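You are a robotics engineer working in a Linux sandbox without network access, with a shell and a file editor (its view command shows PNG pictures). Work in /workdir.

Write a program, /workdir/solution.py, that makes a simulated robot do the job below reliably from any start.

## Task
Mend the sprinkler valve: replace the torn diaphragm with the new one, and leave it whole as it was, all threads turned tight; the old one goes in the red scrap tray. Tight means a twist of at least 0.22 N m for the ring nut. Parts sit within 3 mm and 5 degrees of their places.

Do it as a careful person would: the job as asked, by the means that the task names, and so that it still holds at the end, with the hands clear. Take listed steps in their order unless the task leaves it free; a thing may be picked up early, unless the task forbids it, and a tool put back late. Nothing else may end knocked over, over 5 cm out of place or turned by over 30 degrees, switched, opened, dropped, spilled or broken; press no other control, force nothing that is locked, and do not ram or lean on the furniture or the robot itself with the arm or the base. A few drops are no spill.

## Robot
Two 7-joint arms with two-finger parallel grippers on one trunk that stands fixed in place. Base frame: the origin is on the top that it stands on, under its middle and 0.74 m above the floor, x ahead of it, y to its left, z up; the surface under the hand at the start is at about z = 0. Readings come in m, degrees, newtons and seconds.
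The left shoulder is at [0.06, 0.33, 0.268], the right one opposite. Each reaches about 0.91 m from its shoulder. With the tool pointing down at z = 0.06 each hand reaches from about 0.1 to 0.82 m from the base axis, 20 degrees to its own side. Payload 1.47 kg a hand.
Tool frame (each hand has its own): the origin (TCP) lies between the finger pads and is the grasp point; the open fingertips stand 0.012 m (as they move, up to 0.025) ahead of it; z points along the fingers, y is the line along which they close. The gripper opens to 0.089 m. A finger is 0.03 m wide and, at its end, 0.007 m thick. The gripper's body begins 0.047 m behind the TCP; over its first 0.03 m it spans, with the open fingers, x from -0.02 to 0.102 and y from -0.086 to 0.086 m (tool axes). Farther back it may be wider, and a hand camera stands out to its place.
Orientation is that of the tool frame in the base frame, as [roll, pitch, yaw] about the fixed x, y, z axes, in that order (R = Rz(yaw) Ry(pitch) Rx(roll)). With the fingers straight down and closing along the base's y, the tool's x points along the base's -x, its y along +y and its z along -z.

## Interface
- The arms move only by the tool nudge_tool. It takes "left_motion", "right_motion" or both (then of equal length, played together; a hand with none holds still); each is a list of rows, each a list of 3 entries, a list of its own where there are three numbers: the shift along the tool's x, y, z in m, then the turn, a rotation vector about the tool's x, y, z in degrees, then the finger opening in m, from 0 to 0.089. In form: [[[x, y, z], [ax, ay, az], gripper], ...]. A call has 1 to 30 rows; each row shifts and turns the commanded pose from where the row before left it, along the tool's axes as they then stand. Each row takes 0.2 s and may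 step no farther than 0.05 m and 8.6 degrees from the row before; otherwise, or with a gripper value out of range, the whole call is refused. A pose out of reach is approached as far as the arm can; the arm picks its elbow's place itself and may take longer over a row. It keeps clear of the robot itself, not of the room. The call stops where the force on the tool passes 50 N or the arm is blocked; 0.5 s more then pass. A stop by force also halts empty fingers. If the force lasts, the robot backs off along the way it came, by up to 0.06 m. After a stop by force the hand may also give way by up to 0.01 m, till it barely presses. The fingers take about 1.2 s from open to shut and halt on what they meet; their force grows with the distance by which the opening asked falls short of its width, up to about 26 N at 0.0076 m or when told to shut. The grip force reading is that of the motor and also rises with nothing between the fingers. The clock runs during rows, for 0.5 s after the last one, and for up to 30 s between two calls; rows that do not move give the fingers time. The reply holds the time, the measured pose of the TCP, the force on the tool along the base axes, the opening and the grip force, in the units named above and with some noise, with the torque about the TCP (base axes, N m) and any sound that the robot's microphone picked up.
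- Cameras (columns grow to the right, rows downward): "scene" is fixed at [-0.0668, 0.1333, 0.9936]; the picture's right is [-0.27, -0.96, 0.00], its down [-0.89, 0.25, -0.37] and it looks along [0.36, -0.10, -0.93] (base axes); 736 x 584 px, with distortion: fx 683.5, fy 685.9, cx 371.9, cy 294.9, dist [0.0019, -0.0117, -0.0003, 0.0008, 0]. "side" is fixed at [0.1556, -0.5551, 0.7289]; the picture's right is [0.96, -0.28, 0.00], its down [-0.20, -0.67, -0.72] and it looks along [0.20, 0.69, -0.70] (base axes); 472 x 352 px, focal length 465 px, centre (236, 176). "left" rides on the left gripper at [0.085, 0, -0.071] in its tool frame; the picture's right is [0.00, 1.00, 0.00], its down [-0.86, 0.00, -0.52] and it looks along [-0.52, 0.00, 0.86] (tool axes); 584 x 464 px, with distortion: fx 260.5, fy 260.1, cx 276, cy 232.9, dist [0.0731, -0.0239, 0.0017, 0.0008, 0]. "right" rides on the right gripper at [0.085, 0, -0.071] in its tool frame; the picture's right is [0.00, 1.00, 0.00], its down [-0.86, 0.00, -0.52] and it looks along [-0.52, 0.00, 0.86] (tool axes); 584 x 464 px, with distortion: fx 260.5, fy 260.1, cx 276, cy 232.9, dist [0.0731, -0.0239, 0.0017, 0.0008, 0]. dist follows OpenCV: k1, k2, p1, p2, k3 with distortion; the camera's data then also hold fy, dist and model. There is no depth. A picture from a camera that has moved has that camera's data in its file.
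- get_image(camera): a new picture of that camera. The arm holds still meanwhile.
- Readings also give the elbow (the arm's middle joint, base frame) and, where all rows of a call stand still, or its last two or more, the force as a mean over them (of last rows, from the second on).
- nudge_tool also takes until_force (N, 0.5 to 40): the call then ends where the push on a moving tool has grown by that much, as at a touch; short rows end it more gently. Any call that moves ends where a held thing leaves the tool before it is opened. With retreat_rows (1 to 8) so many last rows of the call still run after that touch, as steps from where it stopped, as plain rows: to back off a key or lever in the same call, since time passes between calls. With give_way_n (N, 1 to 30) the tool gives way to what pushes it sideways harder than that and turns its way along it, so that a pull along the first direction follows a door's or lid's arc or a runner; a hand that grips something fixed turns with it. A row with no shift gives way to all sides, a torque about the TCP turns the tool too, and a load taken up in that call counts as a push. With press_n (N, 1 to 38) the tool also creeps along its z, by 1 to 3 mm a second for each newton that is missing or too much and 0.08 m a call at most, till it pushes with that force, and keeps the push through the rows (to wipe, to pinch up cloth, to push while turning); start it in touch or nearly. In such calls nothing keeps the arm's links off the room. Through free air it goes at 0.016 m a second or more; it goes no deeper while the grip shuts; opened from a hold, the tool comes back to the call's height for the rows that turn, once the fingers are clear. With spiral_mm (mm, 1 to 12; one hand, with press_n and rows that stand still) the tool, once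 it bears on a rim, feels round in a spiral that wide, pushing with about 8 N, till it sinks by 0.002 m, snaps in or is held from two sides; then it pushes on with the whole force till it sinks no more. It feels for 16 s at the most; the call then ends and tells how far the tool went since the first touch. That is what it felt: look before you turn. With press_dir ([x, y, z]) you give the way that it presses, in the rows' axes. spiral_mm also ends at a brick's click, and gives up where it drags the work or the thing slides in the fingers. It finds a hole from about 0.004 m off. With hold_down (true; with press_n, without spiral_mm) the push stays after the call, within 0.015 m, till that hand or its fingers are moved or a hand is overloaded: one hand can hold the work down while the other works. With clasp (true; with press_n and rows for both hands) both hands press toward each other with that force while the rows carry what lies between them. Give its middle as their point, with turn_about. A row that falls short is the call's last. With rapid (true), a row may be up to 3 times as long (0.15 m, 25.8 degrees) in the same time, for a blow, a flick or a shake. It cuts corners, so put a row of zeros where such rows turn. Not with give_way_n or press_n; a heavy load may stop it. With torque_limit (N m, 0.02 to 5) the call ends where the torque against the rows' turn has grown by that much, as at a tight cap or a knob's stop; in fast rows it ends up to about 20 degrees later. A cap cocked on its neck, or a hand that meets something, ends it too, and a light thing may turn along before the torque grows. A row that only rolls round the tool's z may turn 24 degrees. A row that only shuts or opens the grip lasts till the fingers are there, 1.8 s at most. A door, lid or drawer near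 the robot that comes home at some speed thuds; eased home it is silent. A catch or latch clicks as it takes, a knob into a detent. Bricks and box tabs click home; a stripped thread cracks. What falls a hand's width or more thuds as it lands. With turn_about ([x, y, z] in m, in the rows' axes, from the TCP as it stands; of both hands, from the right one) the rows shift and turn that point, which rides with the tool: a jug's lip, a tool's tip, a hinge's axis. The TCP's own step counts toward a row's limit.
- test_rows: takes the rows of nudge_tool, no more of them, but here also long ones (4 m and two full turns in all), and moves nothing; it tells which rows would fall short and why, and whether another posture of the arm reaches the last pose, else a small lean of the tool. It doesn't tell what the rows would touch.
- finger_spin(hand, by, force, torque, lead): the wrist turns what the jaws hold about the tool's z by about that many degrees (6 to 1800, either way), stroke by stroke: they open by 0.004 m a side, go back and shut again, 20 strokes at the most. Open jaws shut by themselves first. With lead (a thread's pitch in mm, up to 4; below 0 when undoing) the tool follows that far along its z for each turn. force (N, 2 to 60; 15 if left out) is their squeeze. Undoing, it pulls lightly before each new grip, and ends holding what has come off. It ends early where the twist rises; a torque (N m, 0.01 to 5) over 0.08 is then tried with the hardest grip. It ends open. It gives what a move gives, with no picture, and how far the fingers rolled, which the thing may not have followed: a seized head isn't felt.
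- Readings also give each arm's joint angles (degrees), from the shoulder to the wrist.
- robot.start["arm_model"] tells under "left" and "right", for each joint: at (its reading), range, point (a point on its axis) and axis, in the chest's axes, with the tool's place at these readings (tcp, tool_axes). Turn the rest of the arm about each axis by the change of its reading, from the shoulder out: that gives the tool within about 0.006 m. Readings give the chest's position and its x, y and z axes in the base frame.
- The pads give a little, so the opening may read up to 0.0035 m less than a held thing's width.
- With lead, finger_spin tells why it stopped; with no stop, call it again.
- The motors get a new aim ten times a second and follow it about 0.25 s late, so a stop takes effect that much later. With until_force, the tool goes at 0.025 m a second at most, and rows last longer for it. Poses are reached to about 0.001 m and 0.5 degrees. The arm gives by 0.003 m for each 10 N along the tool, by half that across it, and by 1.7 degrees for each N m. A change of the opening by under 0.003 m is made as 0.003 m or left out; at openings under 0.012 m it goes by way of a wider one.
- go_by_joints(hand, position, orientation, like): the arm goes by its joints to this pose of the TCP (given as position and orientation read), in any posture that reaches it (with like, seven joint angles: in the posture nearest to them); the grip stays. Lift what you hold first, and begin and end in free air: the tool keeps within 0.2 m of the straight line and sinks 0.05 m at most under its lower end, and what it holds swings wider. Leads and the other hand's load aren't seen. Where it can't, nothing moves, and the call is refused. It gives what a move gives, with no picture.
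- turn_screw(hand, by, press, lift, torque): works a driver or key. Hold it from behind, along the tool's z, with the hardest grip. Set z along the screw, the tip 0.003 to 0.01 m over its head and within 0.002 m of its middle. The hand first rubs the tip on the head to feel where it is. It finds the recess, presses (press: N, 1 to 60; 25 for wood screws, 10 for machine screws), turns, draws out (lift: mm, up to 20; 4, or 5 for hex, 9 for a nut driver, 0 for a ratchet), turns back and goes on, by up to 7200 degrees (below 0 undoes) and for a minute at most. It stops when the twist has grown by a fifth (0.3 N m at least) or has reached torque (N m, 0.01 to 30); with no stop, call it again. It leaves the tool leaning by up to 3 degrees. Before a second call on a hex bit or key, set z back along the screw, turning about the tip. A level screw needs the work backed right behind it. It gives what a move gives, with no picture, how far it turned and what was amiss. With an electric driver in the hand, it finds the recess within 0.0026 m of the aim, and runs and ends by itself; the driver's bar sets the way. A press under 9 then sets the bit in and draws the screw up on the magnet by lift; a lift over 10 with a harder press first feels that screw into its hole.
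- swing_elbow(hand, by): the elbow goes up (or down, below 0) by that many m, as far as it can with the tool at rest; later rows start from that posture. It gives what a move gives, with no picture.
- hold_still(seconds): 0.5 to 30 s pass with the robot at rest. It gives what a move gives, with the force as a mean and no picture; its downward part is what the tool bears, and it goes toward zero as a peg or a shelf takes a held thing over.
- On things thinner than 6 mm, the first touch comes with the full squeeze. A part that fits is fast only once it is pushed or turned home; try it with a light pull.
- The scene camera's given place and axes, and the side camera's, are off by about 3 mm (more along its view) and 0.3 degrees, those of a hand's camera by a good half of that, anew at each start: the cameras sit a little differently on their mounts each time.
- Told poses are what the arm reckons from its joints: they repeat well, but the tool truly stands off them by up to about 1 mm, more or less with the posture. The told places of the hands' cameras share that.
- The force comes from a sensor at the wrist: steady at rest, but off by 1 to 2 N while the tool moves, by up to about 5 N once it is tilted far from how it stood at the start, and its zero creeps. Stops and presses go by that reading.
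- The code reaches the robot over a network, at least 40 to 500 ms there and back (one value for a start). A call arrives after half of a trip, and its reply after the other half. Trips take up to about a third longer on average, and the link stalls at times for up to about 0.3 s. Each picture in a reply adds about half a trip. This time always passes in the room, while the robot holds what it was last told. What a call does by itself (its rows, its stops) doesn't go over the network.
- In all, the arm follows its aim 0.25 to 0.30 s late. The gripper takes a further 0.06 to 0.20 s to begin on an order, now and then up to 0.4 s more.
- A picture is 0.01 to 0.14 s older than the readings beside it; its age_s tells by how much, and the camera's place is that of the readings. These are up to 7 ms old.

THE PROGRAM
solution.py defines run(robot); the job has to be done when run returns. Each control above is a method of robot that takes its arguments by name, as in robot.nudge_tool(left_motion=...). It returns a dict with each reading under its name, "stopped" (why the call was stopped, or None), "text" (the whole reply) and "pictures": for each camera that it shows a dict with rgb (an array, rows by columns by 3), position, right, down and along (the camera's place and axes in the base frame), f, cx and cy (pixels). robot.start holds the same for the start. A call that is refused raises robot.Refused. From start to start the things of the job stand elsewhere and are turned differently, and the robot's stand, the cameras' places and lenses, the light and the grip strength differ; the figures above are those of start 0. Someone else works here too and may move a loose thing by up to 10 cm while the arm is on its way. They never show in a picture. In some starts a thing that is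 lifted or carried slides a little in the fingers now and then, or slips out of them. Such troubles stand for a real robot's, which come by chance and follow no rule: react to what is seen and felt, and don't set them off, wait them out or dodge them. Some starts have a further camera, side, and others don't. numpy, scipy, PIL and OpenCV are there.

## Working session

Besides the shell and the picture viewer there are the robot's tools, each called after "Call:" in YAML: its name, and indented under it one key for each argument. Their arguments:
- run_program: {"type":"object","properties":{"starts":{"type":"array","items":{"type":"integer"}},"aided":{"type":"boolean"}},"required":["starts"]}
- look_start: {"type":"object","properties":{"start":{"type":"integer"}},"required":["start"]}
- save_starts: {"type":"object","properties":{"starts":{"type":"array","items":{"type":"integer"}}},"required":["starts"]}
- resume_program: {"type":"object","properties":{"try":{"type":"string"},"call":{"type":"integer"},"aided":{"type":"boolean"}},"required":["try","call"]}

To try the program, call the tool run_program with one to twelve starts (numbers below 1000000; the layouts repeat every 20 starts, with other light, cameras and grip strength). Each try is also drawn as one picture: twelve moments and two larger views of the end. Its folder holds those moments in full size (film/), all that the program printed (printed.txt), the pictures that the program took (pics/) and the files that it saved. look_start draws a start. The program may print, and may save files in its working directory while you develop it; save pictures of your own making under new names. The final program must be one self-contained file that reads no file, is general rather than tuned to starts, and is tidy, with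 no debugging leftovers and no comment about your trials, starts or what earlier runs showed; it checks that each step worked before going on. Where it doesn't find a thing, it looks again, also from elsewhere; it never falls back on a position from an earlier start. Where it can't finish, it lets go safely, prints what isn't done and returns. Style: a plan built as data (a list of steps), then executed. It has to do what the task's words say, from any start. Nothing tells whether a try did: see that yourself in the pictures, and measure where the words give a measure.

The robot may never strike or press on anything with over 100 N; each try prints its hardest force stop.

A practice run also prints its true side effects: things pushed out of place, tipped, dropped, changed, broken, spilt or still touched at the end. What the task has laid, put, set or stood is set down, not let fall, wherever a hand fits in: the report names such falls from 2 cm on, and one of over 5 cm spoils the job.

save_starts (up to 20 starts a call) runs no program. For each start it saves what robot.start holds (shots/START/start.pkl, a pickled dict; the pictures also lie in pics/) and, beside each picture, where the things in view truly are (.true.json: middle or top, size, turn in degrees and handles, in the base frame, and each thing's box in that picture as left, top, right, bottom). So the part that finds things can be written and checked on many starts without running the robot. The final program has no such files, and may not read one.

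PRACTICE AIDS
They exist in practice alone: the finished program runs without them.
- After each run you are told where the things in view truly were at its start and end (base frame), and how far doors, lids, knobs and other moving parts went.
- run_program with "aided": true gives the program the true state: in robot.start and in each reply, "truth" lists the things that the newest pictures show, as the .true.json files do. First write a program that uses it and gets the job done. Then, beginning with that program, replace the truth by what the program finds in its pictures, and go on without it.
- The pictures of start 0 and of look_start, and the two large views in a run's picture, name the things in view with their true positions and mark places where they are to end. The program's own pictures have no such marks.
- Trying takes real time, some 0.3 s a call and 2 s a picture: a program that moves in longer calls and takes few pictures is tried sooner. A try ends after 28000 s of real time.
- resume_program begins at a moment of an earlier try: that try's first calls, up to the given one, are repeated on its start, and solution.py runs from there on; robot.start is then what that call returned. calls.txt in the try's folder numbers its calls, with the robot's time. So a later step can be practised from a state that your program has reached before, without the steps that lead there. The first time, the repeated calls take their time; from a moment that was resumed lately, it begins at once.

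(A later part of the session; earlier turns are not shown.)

```bash
cd /workdir; sed -n 850,1260p mend.py
```

```text
        return np.clip(liked, *self.stroke), np.mean(self.stroke), *self.stroke

    def reach_into_valve(self, part):
        self.use(self.main)
        hand = self.hand
        goals = [self.grip_pose(part, heading) for heading in self.valve_headings(hand.pose.heading)]
        goal = self.approach(goals, 0.02, part.grip.opening)
        if not goal:
            raise Retry("the hand cannot get over the valve")
        part.fallen |= self.feel_down(goal)
        return goal

    def grips(self, part):
        """The poses from which the hand could take a part on the table, the best first."""
        hand, along = self.hand, azimuth(-part.axes[:, 2])
        if part.lying and part is not self.things["torn diaphragm"]:
            yield from self.with_room(self.righting_grips(part), part.grip.opening, part)
        for skew in (0, 20, -20, 45, -45, 70, -70, 90) if part.lying else (0,):
            headings = hand.headings(part.place, *((along + skew, 180) if part.lying else (part.heading, 15)))
            for barely, lean in itertools.product((False, True), (0, 20, -20, 32, -32)):
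                goals = [self.grip_pose(part, heading, lean) for heading in headings]
                yield from self.with_room(goals, part.grip.opening, part, barely)

    def righting_grips(self, part):
        """Poses that take a lying part from its top end, so that leaning the other way stands it up."""
        upside_down = part.axes[2, 2] < -0.9
        headings = self.hand.headings(part.place, azimuth(-part.axes[:, 2]), 30 if upside_down else 360)
        return [self.grip_pose(part, heading, RIGHTING_LEANS[0]) for heading in headings]

    def reach_for(self, part):
        """Bring the open fingers down around a part on the table, looking again on the way."""
        for hand in sorted(self.hands, key=lambda hand: hand is not self.hand):
            self.use(hand)
            goal = self.approach(self.grips(part), 0.05, part.grip.opening)
            if goal:
                break
        else:
            self.use(self.main)
            part.misses.append(part.middle())
            part.lost = True
            raise Retry("no hand can get at it")
        expected = replace(part)
        seen = self.spot(part, hand.view())
        shift = part.middle() - expected.middle()
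        alike = abs(part.axes[:, 2] @ expected.axes[:, 2]) > 0.9
        if part.fallen and (not seen or 0.006 * (not part.misses) <= np.linalg.norm(shift) < 0.025):
            shift = np.zeros(3)     # what rests on something seems to shift when it is seen aslant
        elif not (seen and alike and np.linalg.norm(shift) < 0.006):
            raise Retry("it is not where it was")
        part.place, part.axes, part.lost = expected.place + shift, expected.axes, False
        goal = goal._replace(place=goal.place + shift)
        blocked = self.feel_down(goal)
        if not part.fallen:
            quality, place, _ = hand.view().fit(part.shape, part.place, part.axes)
            if blocked or quality < 0.3 or np.linalg.norm(place - part.place) > 0.004:
                part.lost = part.fallen = True
                hand.follow([goal.raised(0.05)], step=0.01)
                raise Retry("it is not between the fingers")
            if not goal.lean:
                self.centre_in_fingers(part, goal)
        return goal

    def centre_in_fingers(self, part, goal):
        """Where there is room, squeeze the part once crosswise, which brings it to the middle of the pads."""
        hand = self.hand
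        for angle in sorted((90, -90), key=lambda angle: angle * (goal.heading - hand.outward(goal.place))):
            sweep = between(goal, goal._replace(heading=goal.heading + angle), 1.0, 10.0)
            if len(self.with_room(sweep, part.grip.opening, part)) == len(sweep) and hand.reaches(sweep[-1:]):
                hand.roll_to(sweep[-1])
                if hand.grip(part):
                    part.place = part.place + hand.axes[:, 1] * FLAT * (hand.axes[:, 1] @ (hand.place - part.place))
                hand.set_opening(part.grip.opening)
                hand.roll_to(goal)
                return

    def let_go(self, rise=0.045):
        """Open the fingers on a part that has been set down, and rise from it."""
        hand, part = self.hand, self.hand.load
        hand.set_opening(part.grip.opening)
        axes, hand.load = hand.load_pose()[1], None
        part.axes = turn("z", azimuth(axes[:, 0])) if axes[2, 2] > 0.5 else axes
        hand.follow([hand.pose.raised(rise)], step=0.015)

    def free_spots(self, part):
        """Places with room for the part, within easy reach, those near the hand first."""
        radius = np.abs(corners_of(part.shape)[:, 0]).max()
        heights = self.heights(0.0)
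        room, headroom = depth_inside(heights == 0) - radius, depth_inside(heights < 0.07)
        usable = (room > 0.02) & (GRID[..., 0] > 0.1) & (distance_from(np.zeros(3)) > 0.15)
        for hand in self.hands:
            distance = distance_from(SHOULDERS[hand.name])
            usable &= (distance > 0.26) & (distance < 0.64) if hand in (self.main, self.hand) else distance > 0.2
        lanes = [np.linspace(self.valve.place, thing.place, 8) for thing in (self.tray, self.things["new diaphragm"])]
        aside = np.min([distance_from(point) for point in np.vstack(lanes)], axis=0)
        cost = (distance_from(self.hand.place) - 4 * np.minimum(room, 0.06) - 2 * np.minimum(headroom, 0.14)
                - 2 * np.minimum(aside, 0.07) - 2 * np.minimum(distance_from(self.valve.place), 0.2))
        cost[~usable] = np.inf
        obstacles = self.table.heights(self.solids(), 0.008)
        while np.isfinite(cost.min()):
            place = GRID[np.unravel_index(np.argmin(cost), cost.shape)]
            cost[distance_from(place) < 0.03] = np.inf
            straight = Pose(place + 0.03 * UP, 0.0)     # as the main hand will take it again
            if lowest(obstacles, self.main.arm_points(straight), straight) < straight.place[2]:
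                yield place

    def put_poses(self, part):
        """Poses that set the load on a free spot. What stays lying is laid so that it can be stood up from there."""
        hand = self.hand
        for place in self.free_spots(part):
            goals = [self.put_pose(place, heading) for heading in hand.headings(place)]
            goals = [goal for goal in goals if hand.at_ease(goal)
                     and ((goal.axes() @ hand.load_axes)[2, 2] > 0.5 or self.can_right(part, goal))]
            yield from self.with_room(goals, part.grip.opening)[:3]

    def can_right(self, part, goal):
        hand = self.hand
        laid = replace(part, place=goal.place + goal.axes() @ hand.load_foot, axes=goal.axes() @ hand.load_axes)
        grips = [grip.raised(0.002) for grip in self.righting_grips(laid)
                 if 15 < abs(grip.heading - hand.outward(grip.place)) < 65 and hand.at_ease(grip)]
        return any(hand.reaches([grip.raised(0.1), grip]) for grip in self.with_room(grips, part.grip.opening))

    def put_down(self, part):
        """Set the held part on a free spot of the table."""
        hand = self.hand
        goal = self.approach(self.put_poses(part), 0.02, part.grip.opening)
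        if not goal:
            raise GiveUp("there is no free spot for it")
        if hand.lower(goal) > part.play:
            self.table.bare &= distance_from(goal.place) > 0.04
            self.table.top = self.table.top & (distance_from(goal.place) > 0.04)
            raise Retry("something is in the way on the table")
        part.place, part.heading, part.misses = hand.load_pose()[0] * FLAT, goal.heading, []
        self.let_go()
        seen = self.spot(part, hand.view())
        part.fallen = not seen or part.lying
        if not seen:
            raise Retry("it does not stand where it was put")

    # The steps of the plan

    def survey(self):
        """Find the valve, the tray and the new diaphragm, map the table, and choose the hand for the work."""
        def overviews():
            yield View(self.robot.start["pictures"]["scene"])
            for hand in self.hands:
                self.rest(hand)
            yield self.scene()
            for hand in self.hands:
                for x, y, twist in ((0.28, 0.12, 120), (0.28, -0.1, 120), (0.3, -0.1, 20), (0.2, -0.1, -70)):
                    place = np.array([x, y * hand.side, 0.38])
                    route = [Pose(place, hand.outward(place) - hand.side * twist)]
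                    if hand.reaches(route):
                        hand.follow(route)
                        yield hand.view()
                self.rest(hand)

        wanted = [self.valve, self.tray, self.things["new diaphragm"]]
        for count, view in enumerate(overviews(), 1):
            for thing in wanted:
                if thing.lost:
                    self.spot(thing, view)
            self.table.add(view, ROBOT + self.solids())
            if count > 1 and not any(thing.lost for thing in wanted):
                break
        else:
            raise GiveUp("the valve, the tray and the new diaphragm were not all found")
        self.put_valve_at(self.valve.place)

        def ease(hand):
            distances = [np.linalg.norm(thing.place - SHOULDERS[hand.name]) for thing in wanted]
            valve, tray, new = (min(distance - 0.2, 0.75 - distance) for distance in distances)
            return min(valve, tray, max(new, 0.025))

        self.main = self.hand = max(self.hands, key=ease)
        for hand in self.hands:
            if count > 2:
                self.rest(hand)

    def centre_on_valve(self):
        """Look at the valve from two sides, feel its axis by gripping the nut, and calibrate the camera on it."""
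        hand, nut = self.hand, self.nut
        outward = hand.outward(nut.place)
        for low, high in ((-112, 112), (-135, 45), (-45, 135), (-70, 70), (-135, -15), (15, 135)):
            sweep = [self.grip_pose(nut, outward + twist) for twist in np.linspace(low, high, 16)]
            if (len(self.with_room([pose.raised(0.02) for pose in sweep], 0.089, nut)) == len(sweep)
                    and hand.reaches([sweep[-1].at(hand.place[2]), sweep[-1], sweep[0]])):
                break
        else:
            raise GiveUp("there is no room to turn the nut")
        self.stroke = first, last = outward + low, outward + high
        sightings = []
        for heading in (last, first):
            if not self.approach([self.grip_pose(nut, heading)], 0.085, 0.08):
                raise Retry("the hand cannot get over the valve")
            view = hand.view()
            quality, place, _ = view.fit(VALVE_TOP, self.valve.place, reach=0.022)
            if quality < 0.45:
                raise Retry("the valve does not show clearly")
            sightings.append((place[:2], hand.axes[:2, :2]))
            self.table.add(view, ROBOT + self.solids())
        equations = np.vstack([np.hstack([np.eye(2), axes]) for _, axes in sightings])
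        axis = np.linalg.solve(equations, np.concatenate([place for place, _ in sightings]))[:2]
        self.put_valve_at(np.append(axis, 0.0))
        touches = []
        for heading in (first + 90, first):
            goal = self.grip_pose(nut, heading)
            hand.roll_to(goal.at(hand.pose.place[2]))
            if hand.follow([goal], step=0.004, until_force=6) or not hand.grip(nut):
                hand.set_opening(0.08)
                raise Retry("the fingers did not close on the nut")
            touches.append((hand.axes[:2, 1], hand.axes[:2, 1] @ hand.place[:2]))
            hand.set_opening(nut.grip.opening)
        axis = np.linalg.solve(*map(np.array, zip(*touches)))
        self.put_valve_at(np.append(axis, 0.0))
        hand.camera_shift[:2] += np.mean([axes.T @ (axis - place) for place, axes in sightings], axis=0)

    def turn_nut(self, start, end, limit):
        """One stroke on the nut, following its thread. Tells whether the twist reached the limit."""
        hand, nut = self.hand, self.nut
        hand.set_opening(nut.grip.opening)
        hand.roll_to(self.grip_pose(nut, start))
        if not hand.grip(nut):
            hand.set_opening(nut.grip.opening)
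            raise Retry("the fingers did not close on the nut")
        goal = self.grip_pose(nut, end).raised(PITCH * (end - start) / 360)
        limited = hand.follow([goal], torque_limit=limit)
        height = nut.place[2] + PITCH * (hand.pose.heading - start) / 360
        nut.place = self.valve.place + np.clip(height, NUT_TIGHT_AT, nut.seat) * UP
        return limited

    def unscrew(self, nut):
        """Turn the nut stroke by stroke until it follows a light pull."""
        hand, (first, last) = self.hand, self.stroke
        if not nut.seated:
            return
        if hand.place[2] > 0.12:
            nut.fallen = False
            self.reach_into_valve(nut)
            if nut.fallen:
                raise Retry("the fingers did not get down around it")
        for _ in range(math.ceil(MOST_TURNING / (last - first))):
            self.turn_nut(first, last, 1.5)
            start, weight = hand.pose, hand.force[2]
            held = hand.follow([start.raised(0.004)], step=0.001, until_force=6) or hand.force[2] < weight - 3
            if not held and not hand.follow([start.raised(0.016)], step=0.002, until_force=6):
                nut.place = hand.place - (nut.grip.tips + fingertip(nut.grip.width)) * UP
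                hand.take_up(nut)
                return
            hand.follow([start], step=0.002, until_force=20)
        raise GiveUp("the nut does not come off")

    def set_aside(self, part):
        self.take(part)
        self.put_down(part)

    def scrap(self, part):
        """Set a part down in the tray."""
        tray = self.tray
        if part.lost:
            self.seek(part)
            if part.place[2] < 0.03 and np.all(abs(tray.axes.T @ (part.place - tray.place))[:2] < [0.042, 0.032]):
                return
        self.take(part)
        hand = self.hand
        if tray.lost:
            self.seek(tray)
        middle = tray.place + TRAY_FLOOR * UP
        goals = [self.put_pose(middle, heading) for heading in hand.headings(middle)]
        goal = self.approach(self.with_room(goals, part.grip.opening, tray), 0.07, part.grip.opening)
        if not goal:
            self.put_down(part)
            self.use(next(other for other in self.hands if other is not hand))
            raise Retry("this hand cannot reach the tray")
        if not self.spot(tray, hand.view()) or np.linalg.norm((tray.place - middle) * FLAT) > 0.015:
            raise Retry("the tray is not where it was")
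        middle = tray.place + TRAY_FLOOR * UP
        goal = self.put_pose(middle, goal.heading)
        hand.follow([goal.raised(0.04)], step=0.02)
        gap = hand.lower(goal)
        if gap > part.play or hand.view().share("red", middle, 0.028) < 0.8:
            hand.follow([goal.raised(0.07)], step=0.01)
            self.spot(tray, hand.view())
            raise Retry("it did not come down inside the tray")
        part.place = hand.load_pose()[0] - gap * UP
        self.let_go()
        if hand.view().fit(part.shape, part.place, part.axes)[0] < 0.4:
            part.lost = part.fallen = True
            raise Retry("it does not show in the tray")

    def insert(self, part):
        """Put a part in its seat on the valve. If it keeps refusing, the part under it is put in afresh."""
        under = self.under.get(part)
        if under and not under.seated:
            self.insert(under)
        self.take(part)
        if self.hand is not self.main or self.hand.pose.lean or part.fallen:
            self.put_down(part)
            self.use(self.main)
            raise Retry("it has to be taken anew, straight and by the main hand")
        hand, seat = self.hand, self.valve.place + part.seat * UP
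        heading = hand.pose.heading
        if part is self.things["bonnet"]:       # it goes back turned as it was
            heading = nearest_turn(heading - azimuth(hand.load_pose()[1][:, 0]), np.mean(self.stroke))
        goals = [self.put_pose(seat, heading) for heading in self.valve_headings(heading)]
        goal = self.approach(goals, 0.02, part.grip.opening)
        if not goal:
            raise Retry("the hand cannot get over the valve")
        gap = hand.lower(goal, beyond=0.008)
        if not -0.006 < gap < 0.0025 and not (0 < gap < 0.013 and hand.feel_in()):
            hand.follow([hand.pose.raised(0.035)], step=0.005)
            self.put_down(part)
            part.refusals += 1
            if under and part.refusals % 3 == 0:
                under.fallen = True
                self.set_aside(under)
            raise Retry("it did not sink into its seat")
        part.place, part.seated = seat, True
        self.let_go(0.0 if part is self.nut else 0.045)

    def screw_on(self, nut):
        """Set the nut on its thread and turn it until the wrist feels that it is tight."""
        if not nut.seated or nut.place[2] > nut.seat - 0.0005:
            self.insert(nut)
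        first, last = self.stroke
        for _ in range(math.ceil(MOST_TURNING / (last - first))):
            if self.turn_nut(last, first, 0.25) and self.nut_is_tight():
                if nut.place[2] < NUT_TIGHT_AT + PITCH:
                    return
                break
        self.unscrew(nut)
        self.put_down(nut)
        raise Retry("the nut did not run down its thread")

    def nut_is_tight(self):
        hand = self.hand
        hand.set_opening(self.nut.grip.opening)
        hand.roll_to(self.grip_pose(self.nut, np.mean(self.stroke)))
        reply = hand.read(self.robot.finger_spin(hand=hand.name, by=60, force=25, lead=1000 * PITCH, torque=TIGHT))
        hand.find_aim([hand.pose])
        hand.opening = min(hand.width, 0.089)
        return "rose to the torque" in reply["text"]

    def withdraw(self):
        """Take the hand away, and see that the valve is whole."""
        hand = self.hand
        hand.set_opening(0.08)
        hand.follow([self.grip_pose(self.nut, hand.pose.heading).raised(0.085)], step=0.02)
        quality, place, _ = hand.view().fit(VALVE_TOP, self.valve.place)
        hand.follow([hand.pose.at(0.3)])
        if quality < 0.45 or np.linalg.norm(place - self.valve.place) > 0.003:
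            raise GiveUp("the closed valve does not look as it did")

    def empty_hand(self):
        if self.hand.load:
            self.put_down(self.hand.load)

    def clear_hand(self):
        """Open the fingers and rise; what is still held is first lowered until it bears."""
        hand = self.hand
        if hand.load:
            hand.lower(hand.pose.at(0.03))
            self.let_go(0.0)
        hand.set_opening(max(hand.opening, min(hand.width + 0.015, 0.089)))
        hand.follow([hand.pose.at(max(0.3, hand.place[2]))])

    # Doing a step until it has worked

    def recover(self, trouble):
        if isinstance(trouble, Stuck):
            self.shunned += [self.goal] if self.goal else []
            trouble.hand.back_out()
        elif isinstance(trouble, Slipped) and np.linalg.norm(trouble.part.place - self.valve.place) < 0.02:
            part = trouble.part     # it may have dropped into its seat, so it is felt for there first
            part.place, part.seated, part.lost = self.valve.place + part.seat * UP, True, False

    def do(self, action, name=None):
        trouble = None
        for _ in range(ATTEMPTS):
            try:
                self.recover(trouble)
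                return getattr(self, action)(*([self.things[name]] if name else []))
            except Retry as error:
                trouble = error
                print(f"{describe(action, name)}: {trouble}; trying again")
        raise GiveUp(trouble)


def describe(action, name):
    return f"{action.replace('_', ' ')} {name or ''}".strip()


def run(robot):
    job = Job(robot)
    for index, step in enumerate(PLAN):
        try:
            job.do(*step)
        except Exception as trouble:    # whatever stops the job, the hand is first emptied and taken away
            for action in ("empty_hand", "clear_hand"):
                with contextlib.suppress(GiveUp, robot.Refused):
                    job.do(action)
            print(f"Stopped at '{describe(*step)}': {trouble}.")
            print("Not done: " + ", ".join(describe(*rest) for rest in PLAN[index:]) + ".")
            return
    print("The valve is mended and tight, and the torn diaphragm is in the scrap tray.")
```

```bash
cd /workdir; ls runs/033_start112 runs/033_start116; cat runs/033_start112/printed.txt; cat runs/033_start116/printed.txt; head -80 runs/033_start112/calls.txt | cut -c1-200; echo; cat runs/033_start116/calls.txt | cut -c1-200; cat shim.py; cat build.sh
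```

```text
runs/033_start112:
calls.txt
film
film.png
pics
printed.txt
solution.py

runs/033_start116:
calls.txt
film
film.png
pics
printed.txt
solution.py
clear hand: the arm did not get where it was sent; trying again
clear hand: the arm did not get where it was sent; trying again
clear hand: the arm did not get where it was sent; trying again
clear hand: the arm did not get where it was sent; trying again
Stopped at 'set aside ring nut': there is no free spot for it.
Not done: set aside ring nut, set aside bonnet, set aside spring, scrap torn diaphragm, insert new diaphragm, insert spring, insert bonnet, screw on ring nut, withdraw.
set aside bonnet: it slipped out of the fingers; trying again
Stopped at 'set aside bonnet': it is nowhere to be seen.
Not done: set aside bonnet, set aside spring, scrap torn diaphragm, insert new diaphragm, insert spring, insert bonnet, screw on ring nut, withdraw.
1 3.6 s nudge_tool
2 7.7 s nudge_tool
3 7.8 s get_image
4 7.9 s test_rows
5 8.0 s test_rows
6 8.0 s test_rows
7 14.8 s nudge_tool
8 18.0 s nudge_tool
9 18.1 s get_image
10 18.2 s test_rows
11 24.4 s nudge_tool
12 24.4 s get_image
13 26.5 s nudge_tool
14 31.5 s nudge_tool
15 33.5 s nudge_tool
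16 34.7 s nudge_tool
17 36.5 s nudge_tool
18 37.3 s nudge_tool
19 39.3 s nudge_tool
20 40.7 s nudge_tool
21 41.7 s nudge_tool
22 43.7 s nudge_tool
23 48.9 s nudge_tool
24 50.4 s nudge_tool
25 51.2 s nudge_tool
26 52.6 s nudge_tool
27 55.4 s nudge_tool
28 57.4 s nudge_tool
29 62.6 s nudge_tool
30 64.3 s nudge_tool
31 65.1 s nudge_tool
32 66.3 s nudge_tool
33 69.0 s nudge_tool
34 71.0 s nudge_tool
35 76.2 s nudge_tool
36 77.8 s nudge_tool
37 78.6 s nudge_tool
38 79.8 s nudge_tool
39 82.4 s nudge_tool
40 84.4 s nudge_tool
41 89.6 s nudge_tool
42 91.1 s nudge_tool
43 91.9 s nudge_tool
44 93.1 s nudge_tool
45 95.7 s nudge_tool
46 97.7 s nudge_tool
47 102.9 s nudge_tool
48 104.5 s nudge_tool
49 106.3 s nudge_tool
50 106.4 s test_rows
51 106.5 s test_rows
52 106.5 s test_rows
53 106.6 s test_rows
54 106.7 s test_rows
55 106.7 s test_rows
56 106.8 s test_rows
57 106.8 s test_rows
58 106.9 s test_rows
59 107.0 s test_rows
60 107.0 s test_rows
61 107.0 s test_rows
62 107.2 s test_rows
63 107.2 s test_rows
64 107.3 s test_rows
65 107.3 s test_rows
66 107.4 s test_rows
67 107.5 s test_rows
68 107.5 s test_rows
69 107.6 s test_rows
70 107.7 s test_rows
71 107.7 s test_rows
72 107.8 s test_rows
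73 107.8 s test_rows
74 107.9 s test_rows
75 108.0 s test_rows
76 108.0 s test_rows
77 108.0 s test_rows
78 108.1 s test_rows
79 108.2 s test_rows
80 108.2 s test_rows

1 5.7 s nudge_tool
2 9.8 s nudge_tool
3 9.9 s get_image
4 10.0 s test_rows
5 10.1 s test_rows
6 16.7 s nudge_tool
7 18.7 s nudge_tool
8 18.7 s get_image
9 18.9 s test_rows
10 25.5 s nudge_tool
11 26.7 s nudge_tool
12 26.7 s get_image
13 28.8 s nudge_tool
14 33.8 s nudge_tool
15 35.7 s nudge_tool
16 36.9 s nudge_tool
17 38.7 s nudge_tool
18 39.5 s nudge_tool
19 41.4 s nudge_tool
20 42.6 s nudge_tool
21 43.6 s nudge_tool
22 45.5 s nudge_tool
23 51.7 s nudge_tool
24 53.0 s nudge_tool
25 53.8 s nudge_tool
26 55.0 s nudge_tool
27 58.0 s nudge_tool
28 59.9 s nudge_tool
29 66.1 s nudge_tool
30 67.8 s nudge_tool
31 68.5 s nudge_tool
32 69.7 s nudge_tool
33 72.7 s nudge_tool
34 74.6 s nudge_tool
35 80.8 s nudge_tool
36 82.2 s nudge_tool
37 83.0 s nudge_tool
38 84.2 s nudge_tool
39 87.4 s nudge_tool
40 88.8 s nudge_tool
41 95.0 s nudge_tool
42 95.9 s nudge_tool
43 96.7 s nudge_tool
44 98.3 s nudge_tool
45 101.3 s nudge_tool
46 103.2 s nudge_tool
47 109.5 s nudge_tool
48 111.0 s nudge_tool
49 112.8 s nudge_tool
50 113.0 s test_rows
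51 118.0 s nudge_tool
52 121.5 s nudge_tool
53 122.7 s nudge_tool
54 123.9 s nudge_tool
55 123.9 s get_image
56 124.1 s test_rows
57 127.9 s nudge_tool
58 130.9 s nudge_tool
59 132.3 s nudge_tool
60 133.5 s nudge_tool
61 133.6 s test_rows
62 134.9 s nudge_tool
63 135.8 s nudge_tool
64 135.8 s test_rows
65 138.1 s nudge_tool
66 138.2 s get_image
67 138.3 s test_rows
68 144.9 s nudge_tool
69 146.5 s nudge_tool
70 146.6 s get_image
71 146.7 s test_rows
72 151.3 s nudge_tool
73 151.4 s get_image
74 151.5 s test_rows
75 154.9 s nudge_tool
76 154.9 s get_image
77 155.1 s test_rows
78 161.7 s nudge_tool
79 162.7 s nudge_tool
80 162.7 s get_image
81 162.9 s test_rows
82 169.5 s nudge_tool
83 171.1 s nudge_tool
84 171.1 s get_image
85 175.2 s nudge_tool
86 175.3 s get_image
87 176.2 s nudge_tool


# ---- debug shim (not part of the final program)
_clean_run = run
def _r(x, n=4): return np.round(np.array(x, float), n).tolist()
class _Spy:
    def __init__(s, robot):
        s.robot, s.start, s.Refused, s.n, s.clock, s.pics, s.truth = robot, robot.start, robot.Refused, 0, 0, 0, {}
    def __getattr__(s, name):
        f = getattr(s.robot, name)
        def call(**k):
            s.n += 1
            try: r = f(**k)
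            except Exception as e:
                print('      #%d %s REFUSED %s' % (s.n, name, e)); raise
            s.clock = r.get('clock', s.clock)
            for t in r.get('truth', []):
                if 'centre' in t: s.truth[t['name']] = t
            if name == 'test_rows':
                if 'every row' not in r['text']: print('      #%d test %s' % (s.n, ' '.join(r['text'].split())[:170]))
            elif name == 'get_image':
                print('      #%d pic %s' % (s.n, k['camera']), [(t['name'][-8:], t['centre'], t['tilt']) for t in r.get('truth', []) if 'centre' in t and t['name'] != 'leaflet'])
            else:
                h = k.get('hand') or ('left' if 'left_motion' in k else 'right')
                rows = k.get(h + '_motion', [])
                ex = [l for l in r['text'].split('\n') if l.strip() and not l.startswith(('clock', 'left', 'right', 'chest', 'stopped', 'truth'))]
                print('      #%d t%.0f %s %dr %s p%s w%.4f F%s Tz%.2f j4,7 %s %s %s' % (s.n, s.clock, h[0], len(rows), {a: b for a, b in k.items() if 'motion' not in a} or '', r[h + '_position'], r[h + '_grip_width'], r[h + '_wrist_force'], r[h + '_torque'][2], [round(r[h + '_joint angles'][i]) for i in (3, 6)], (r['stopped'] or '')[:75], str(ex)[:300] if ex else ''))
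            return r
        return call
def _trace(cls, name, show):
    f = getattr(cls, name)
    def g(self, *a, **k):
        r = f(self, *a, **k); print('   ', name, show(self, r, *a)); return r
    setattr(cls, name, g)
def _name(job, t): return [n for n, x in job.things.items() if x is t][0]
def _setup():
    _trace(Job, 'spot', lambda s, r, t, v: (_name(s, t), r, None if t.place is None else _r(t.place)))
    _trace(Job, 'approach', lambda s, r, *a: r and (s.hand.name, _r(r.place), round(r.heading), round(r.heading - s.hand.outward(r.place)), r.lean))
    _trace(Hand, 'lower', lambda s, r, g, *a: ('gap %.1f' % (1000 * r), 'xy err', _r(1000 * (s.place - g.place)[:2], 1), 'foot', None if s.load_foot is None else _r(1000 * s.load_foot, 1)))
    _trace(Job, 'centre_on_valve', lambda s, r: (s.main.name, _r(s.valve.place), 'cam', _r(1000 * s.main.camera_shift, 1), _r(s.stroke, 0)))
    fit, search = View.fit, View.search
    def fit2(self, *a, **k):
        r = fit(self, *a, **k)
        if not getattr(self, 'busy', 0): print('    fit Q%.2f' % r[0], _r(r[1]), 'shift', _r(1000 * (r[1] - a[1]), 1))
        return r
    def search2(self, thing, *a):
        self.busy = 1; r = search(self, thing, *a); self.busy = 0
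        print('    search', thing.colour, [('%.2f' % x[0], _r(x[1], 3), _r(x[2][:, 2], 1)) for x in sorted(r, key=lambda x: -x[0])[:3]]); return r
    View.fit, View.search = fit2, search2
    do = Job.do
    def do2(self, *a):
        print('STEP', a, 'call', self.robot.n, 't', self.robot.clock)
        try: return do(self, *a)
        finally:
            if a[0] in ('centre_on_valve', 'scrap'):
                cv2.imwrite('map_%s.png' % a[0], cv2.resize(np.uint8(255 * np.sqrt(self.heights(0.0) / 0.28))[::-1, ::-1], None, fx=2, fy=2))
    Job.do = do2
def run(robot):
    import traceback, io, contextlib
    _setup()
    out = io.StringIO()
    try:
        with contextlib.redirect_stdout(out):
            try: _clean_run(_Spy(robot))
            except Exception: print('CRASH', traceback.format_exc())
    finally:
        open('trace.txt', 'w').write(out.getvalue())
        L = out.getvalue().split('\n')
        if 'CRASH' in out.getvalue(): print('\n'.join(L[-8:]))
        else: print('\n'.join(l[:150] for l in L if l and not l.startswith((' ', 'STEP'))))
cat /workdir/mend.py /workdir/shim.py $1 > /workdir/solution.py && python3 -m py_compile /workdir/solution.py && echo built
```

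View /workdir/runs/033_start112/film.png

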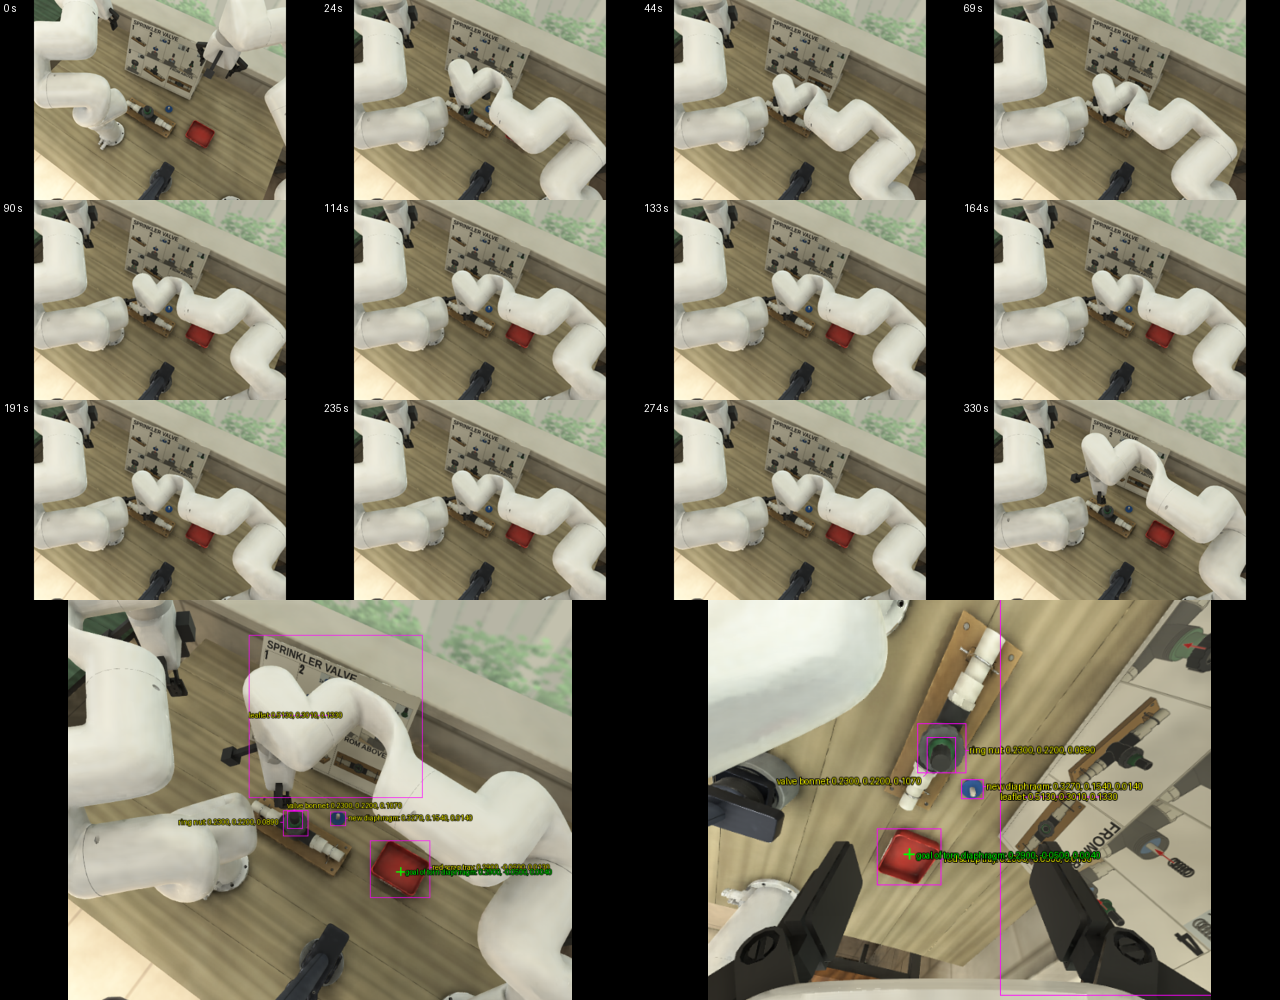

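View /workdir/runs/033_start116/film.png

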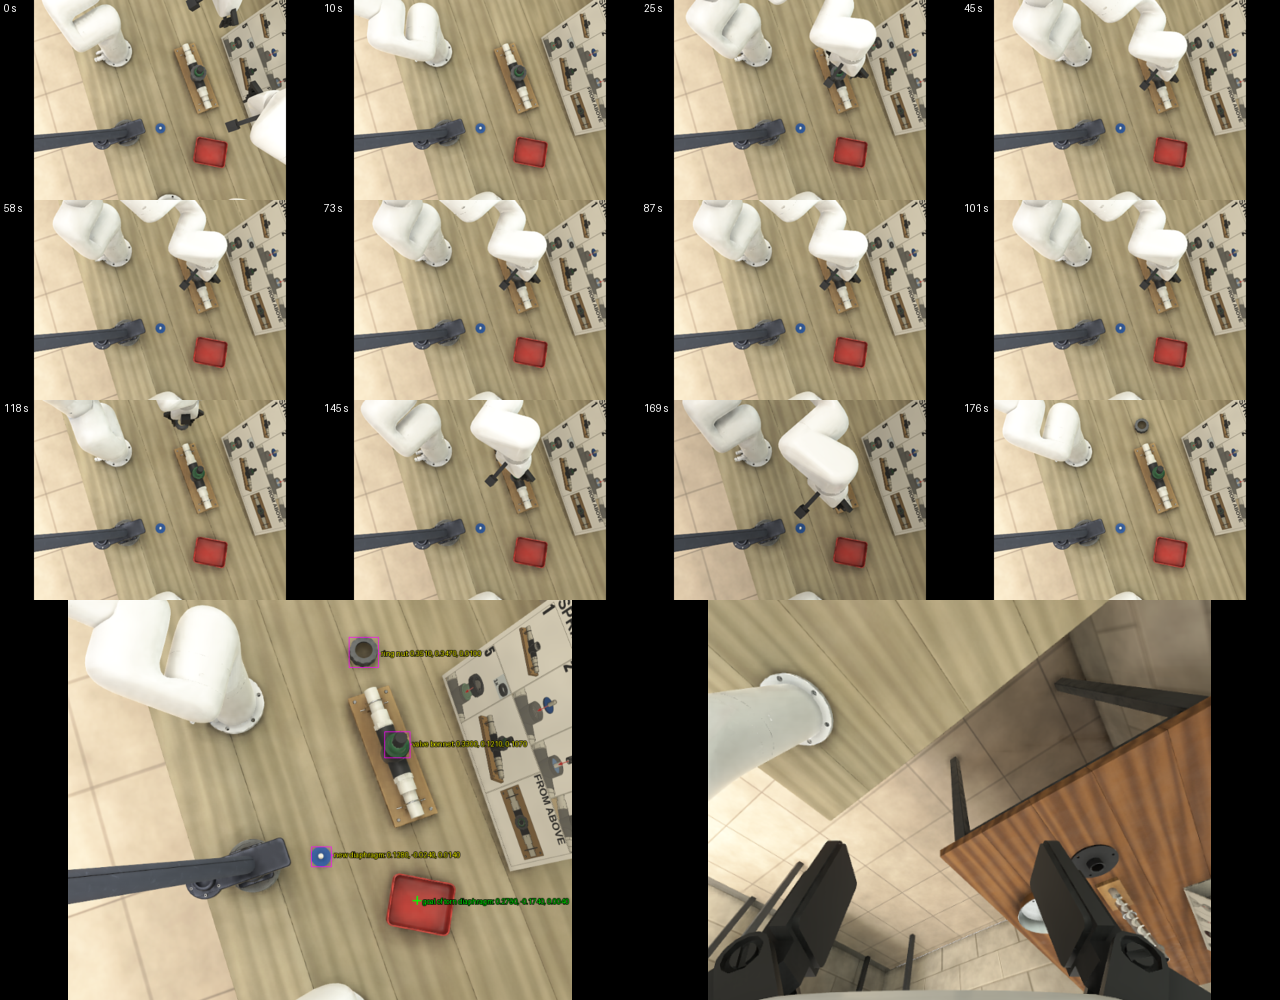

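```bash
cd /workdir; sh build.sh; tail -30 runs/033_start112/calls.txt
```

```text
built
3007 312.6 s test_rows
3008 312.7 s test_rows
3009 312.8 s test_rows
3010 312.9 s test_rows
3011 312.9 s test_rows
3012 313.0 s test_rows
3013 313.0 s test_rows
3014 313.4 s test_rows
3015 313.4 s test_rows
3016 313.5 s test_rows
3017 313.5 s test_rows
3018 313.7 s test_rows
3019 313.8 s test_rows
3020 313.8 s test_rows
3021 313.9 s test_rows
3022 314.0 s test_rows
3023 314.0 s test_rows
3024 314.1 s test_rows
3025 314.1 s test_rows
3026 315.9 s nudge_tool
3027 317.1 s nudge_tool
3028 318.4 s nudge_tool
3029 319.2 s nudge_tool
3030 320.4 s nudge_tool
3031 321.4 s nudge_tool
3032 324.0 s nudge_tool
3033 324.8 s nudge_tool
3034 325.6 s nudge_tool
3035 328.9 s nudge_tool
3036 330.3 s nudge_tool
```

Call:
run_program:
  starts: [112]

```text
start 112: the program ran to its end; ended at 328 s after 3012 calls; force stops 0; side effects: none; picture: runs/034_start112/film.png
truly, at the start (base frame, m): new diaphragm middle [0.327, 0.154, 0.014], turned -153.0 degrees; valve bonnet middle [0.23, 0.22, 0.107], turned -90.0 degrees; ring nut middle [0.23, 0.22, 0.082], turned -90.0 degrees; red scrap tray top [0.29, -0.05, 0.004], turned -90.0 degrees; leaflet middle [0.513, 0.301, 0.133], turned -86.0 degrees; red scrap tray middle [0.29, -0.05, 0.013], turned -90.0 degrees
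truly, at the end (base frame, m): new diaphragm middle [0.327, 0.154, 0.014], turned -153.0 degrees; valve bonnet middle [0.23, 0.22, 0.107], turned -90.0 degrees; ring nut middle [0.23, 0.22, 0.089], turned 91.0 degrees; red scrap tray top [0.29, -0.05, 0.004], turned -90.0 degrees; leaflet middle [0.513, 0.301, 0.133], turned -86.0 degrees; red scrap tray middle [0.29, -0.05, 0.013], turned -90.0 degrees
clear hand: the arm did not get where it was sent; trying again
clear hand: the arm did not get where it was sent; trying again
clear hand: the arm did not get where it was sent; trying again
clear hand: the arm did not get where it was sent; trying again
Stopped at 'set aside ring nut': there is no free spot for it.
Not done: set aside ring nut, set aside bonnet, set aside spring, scrap torn diaphragm, insert new diaphragm, insert spring, insert bonnet, screw on r
```

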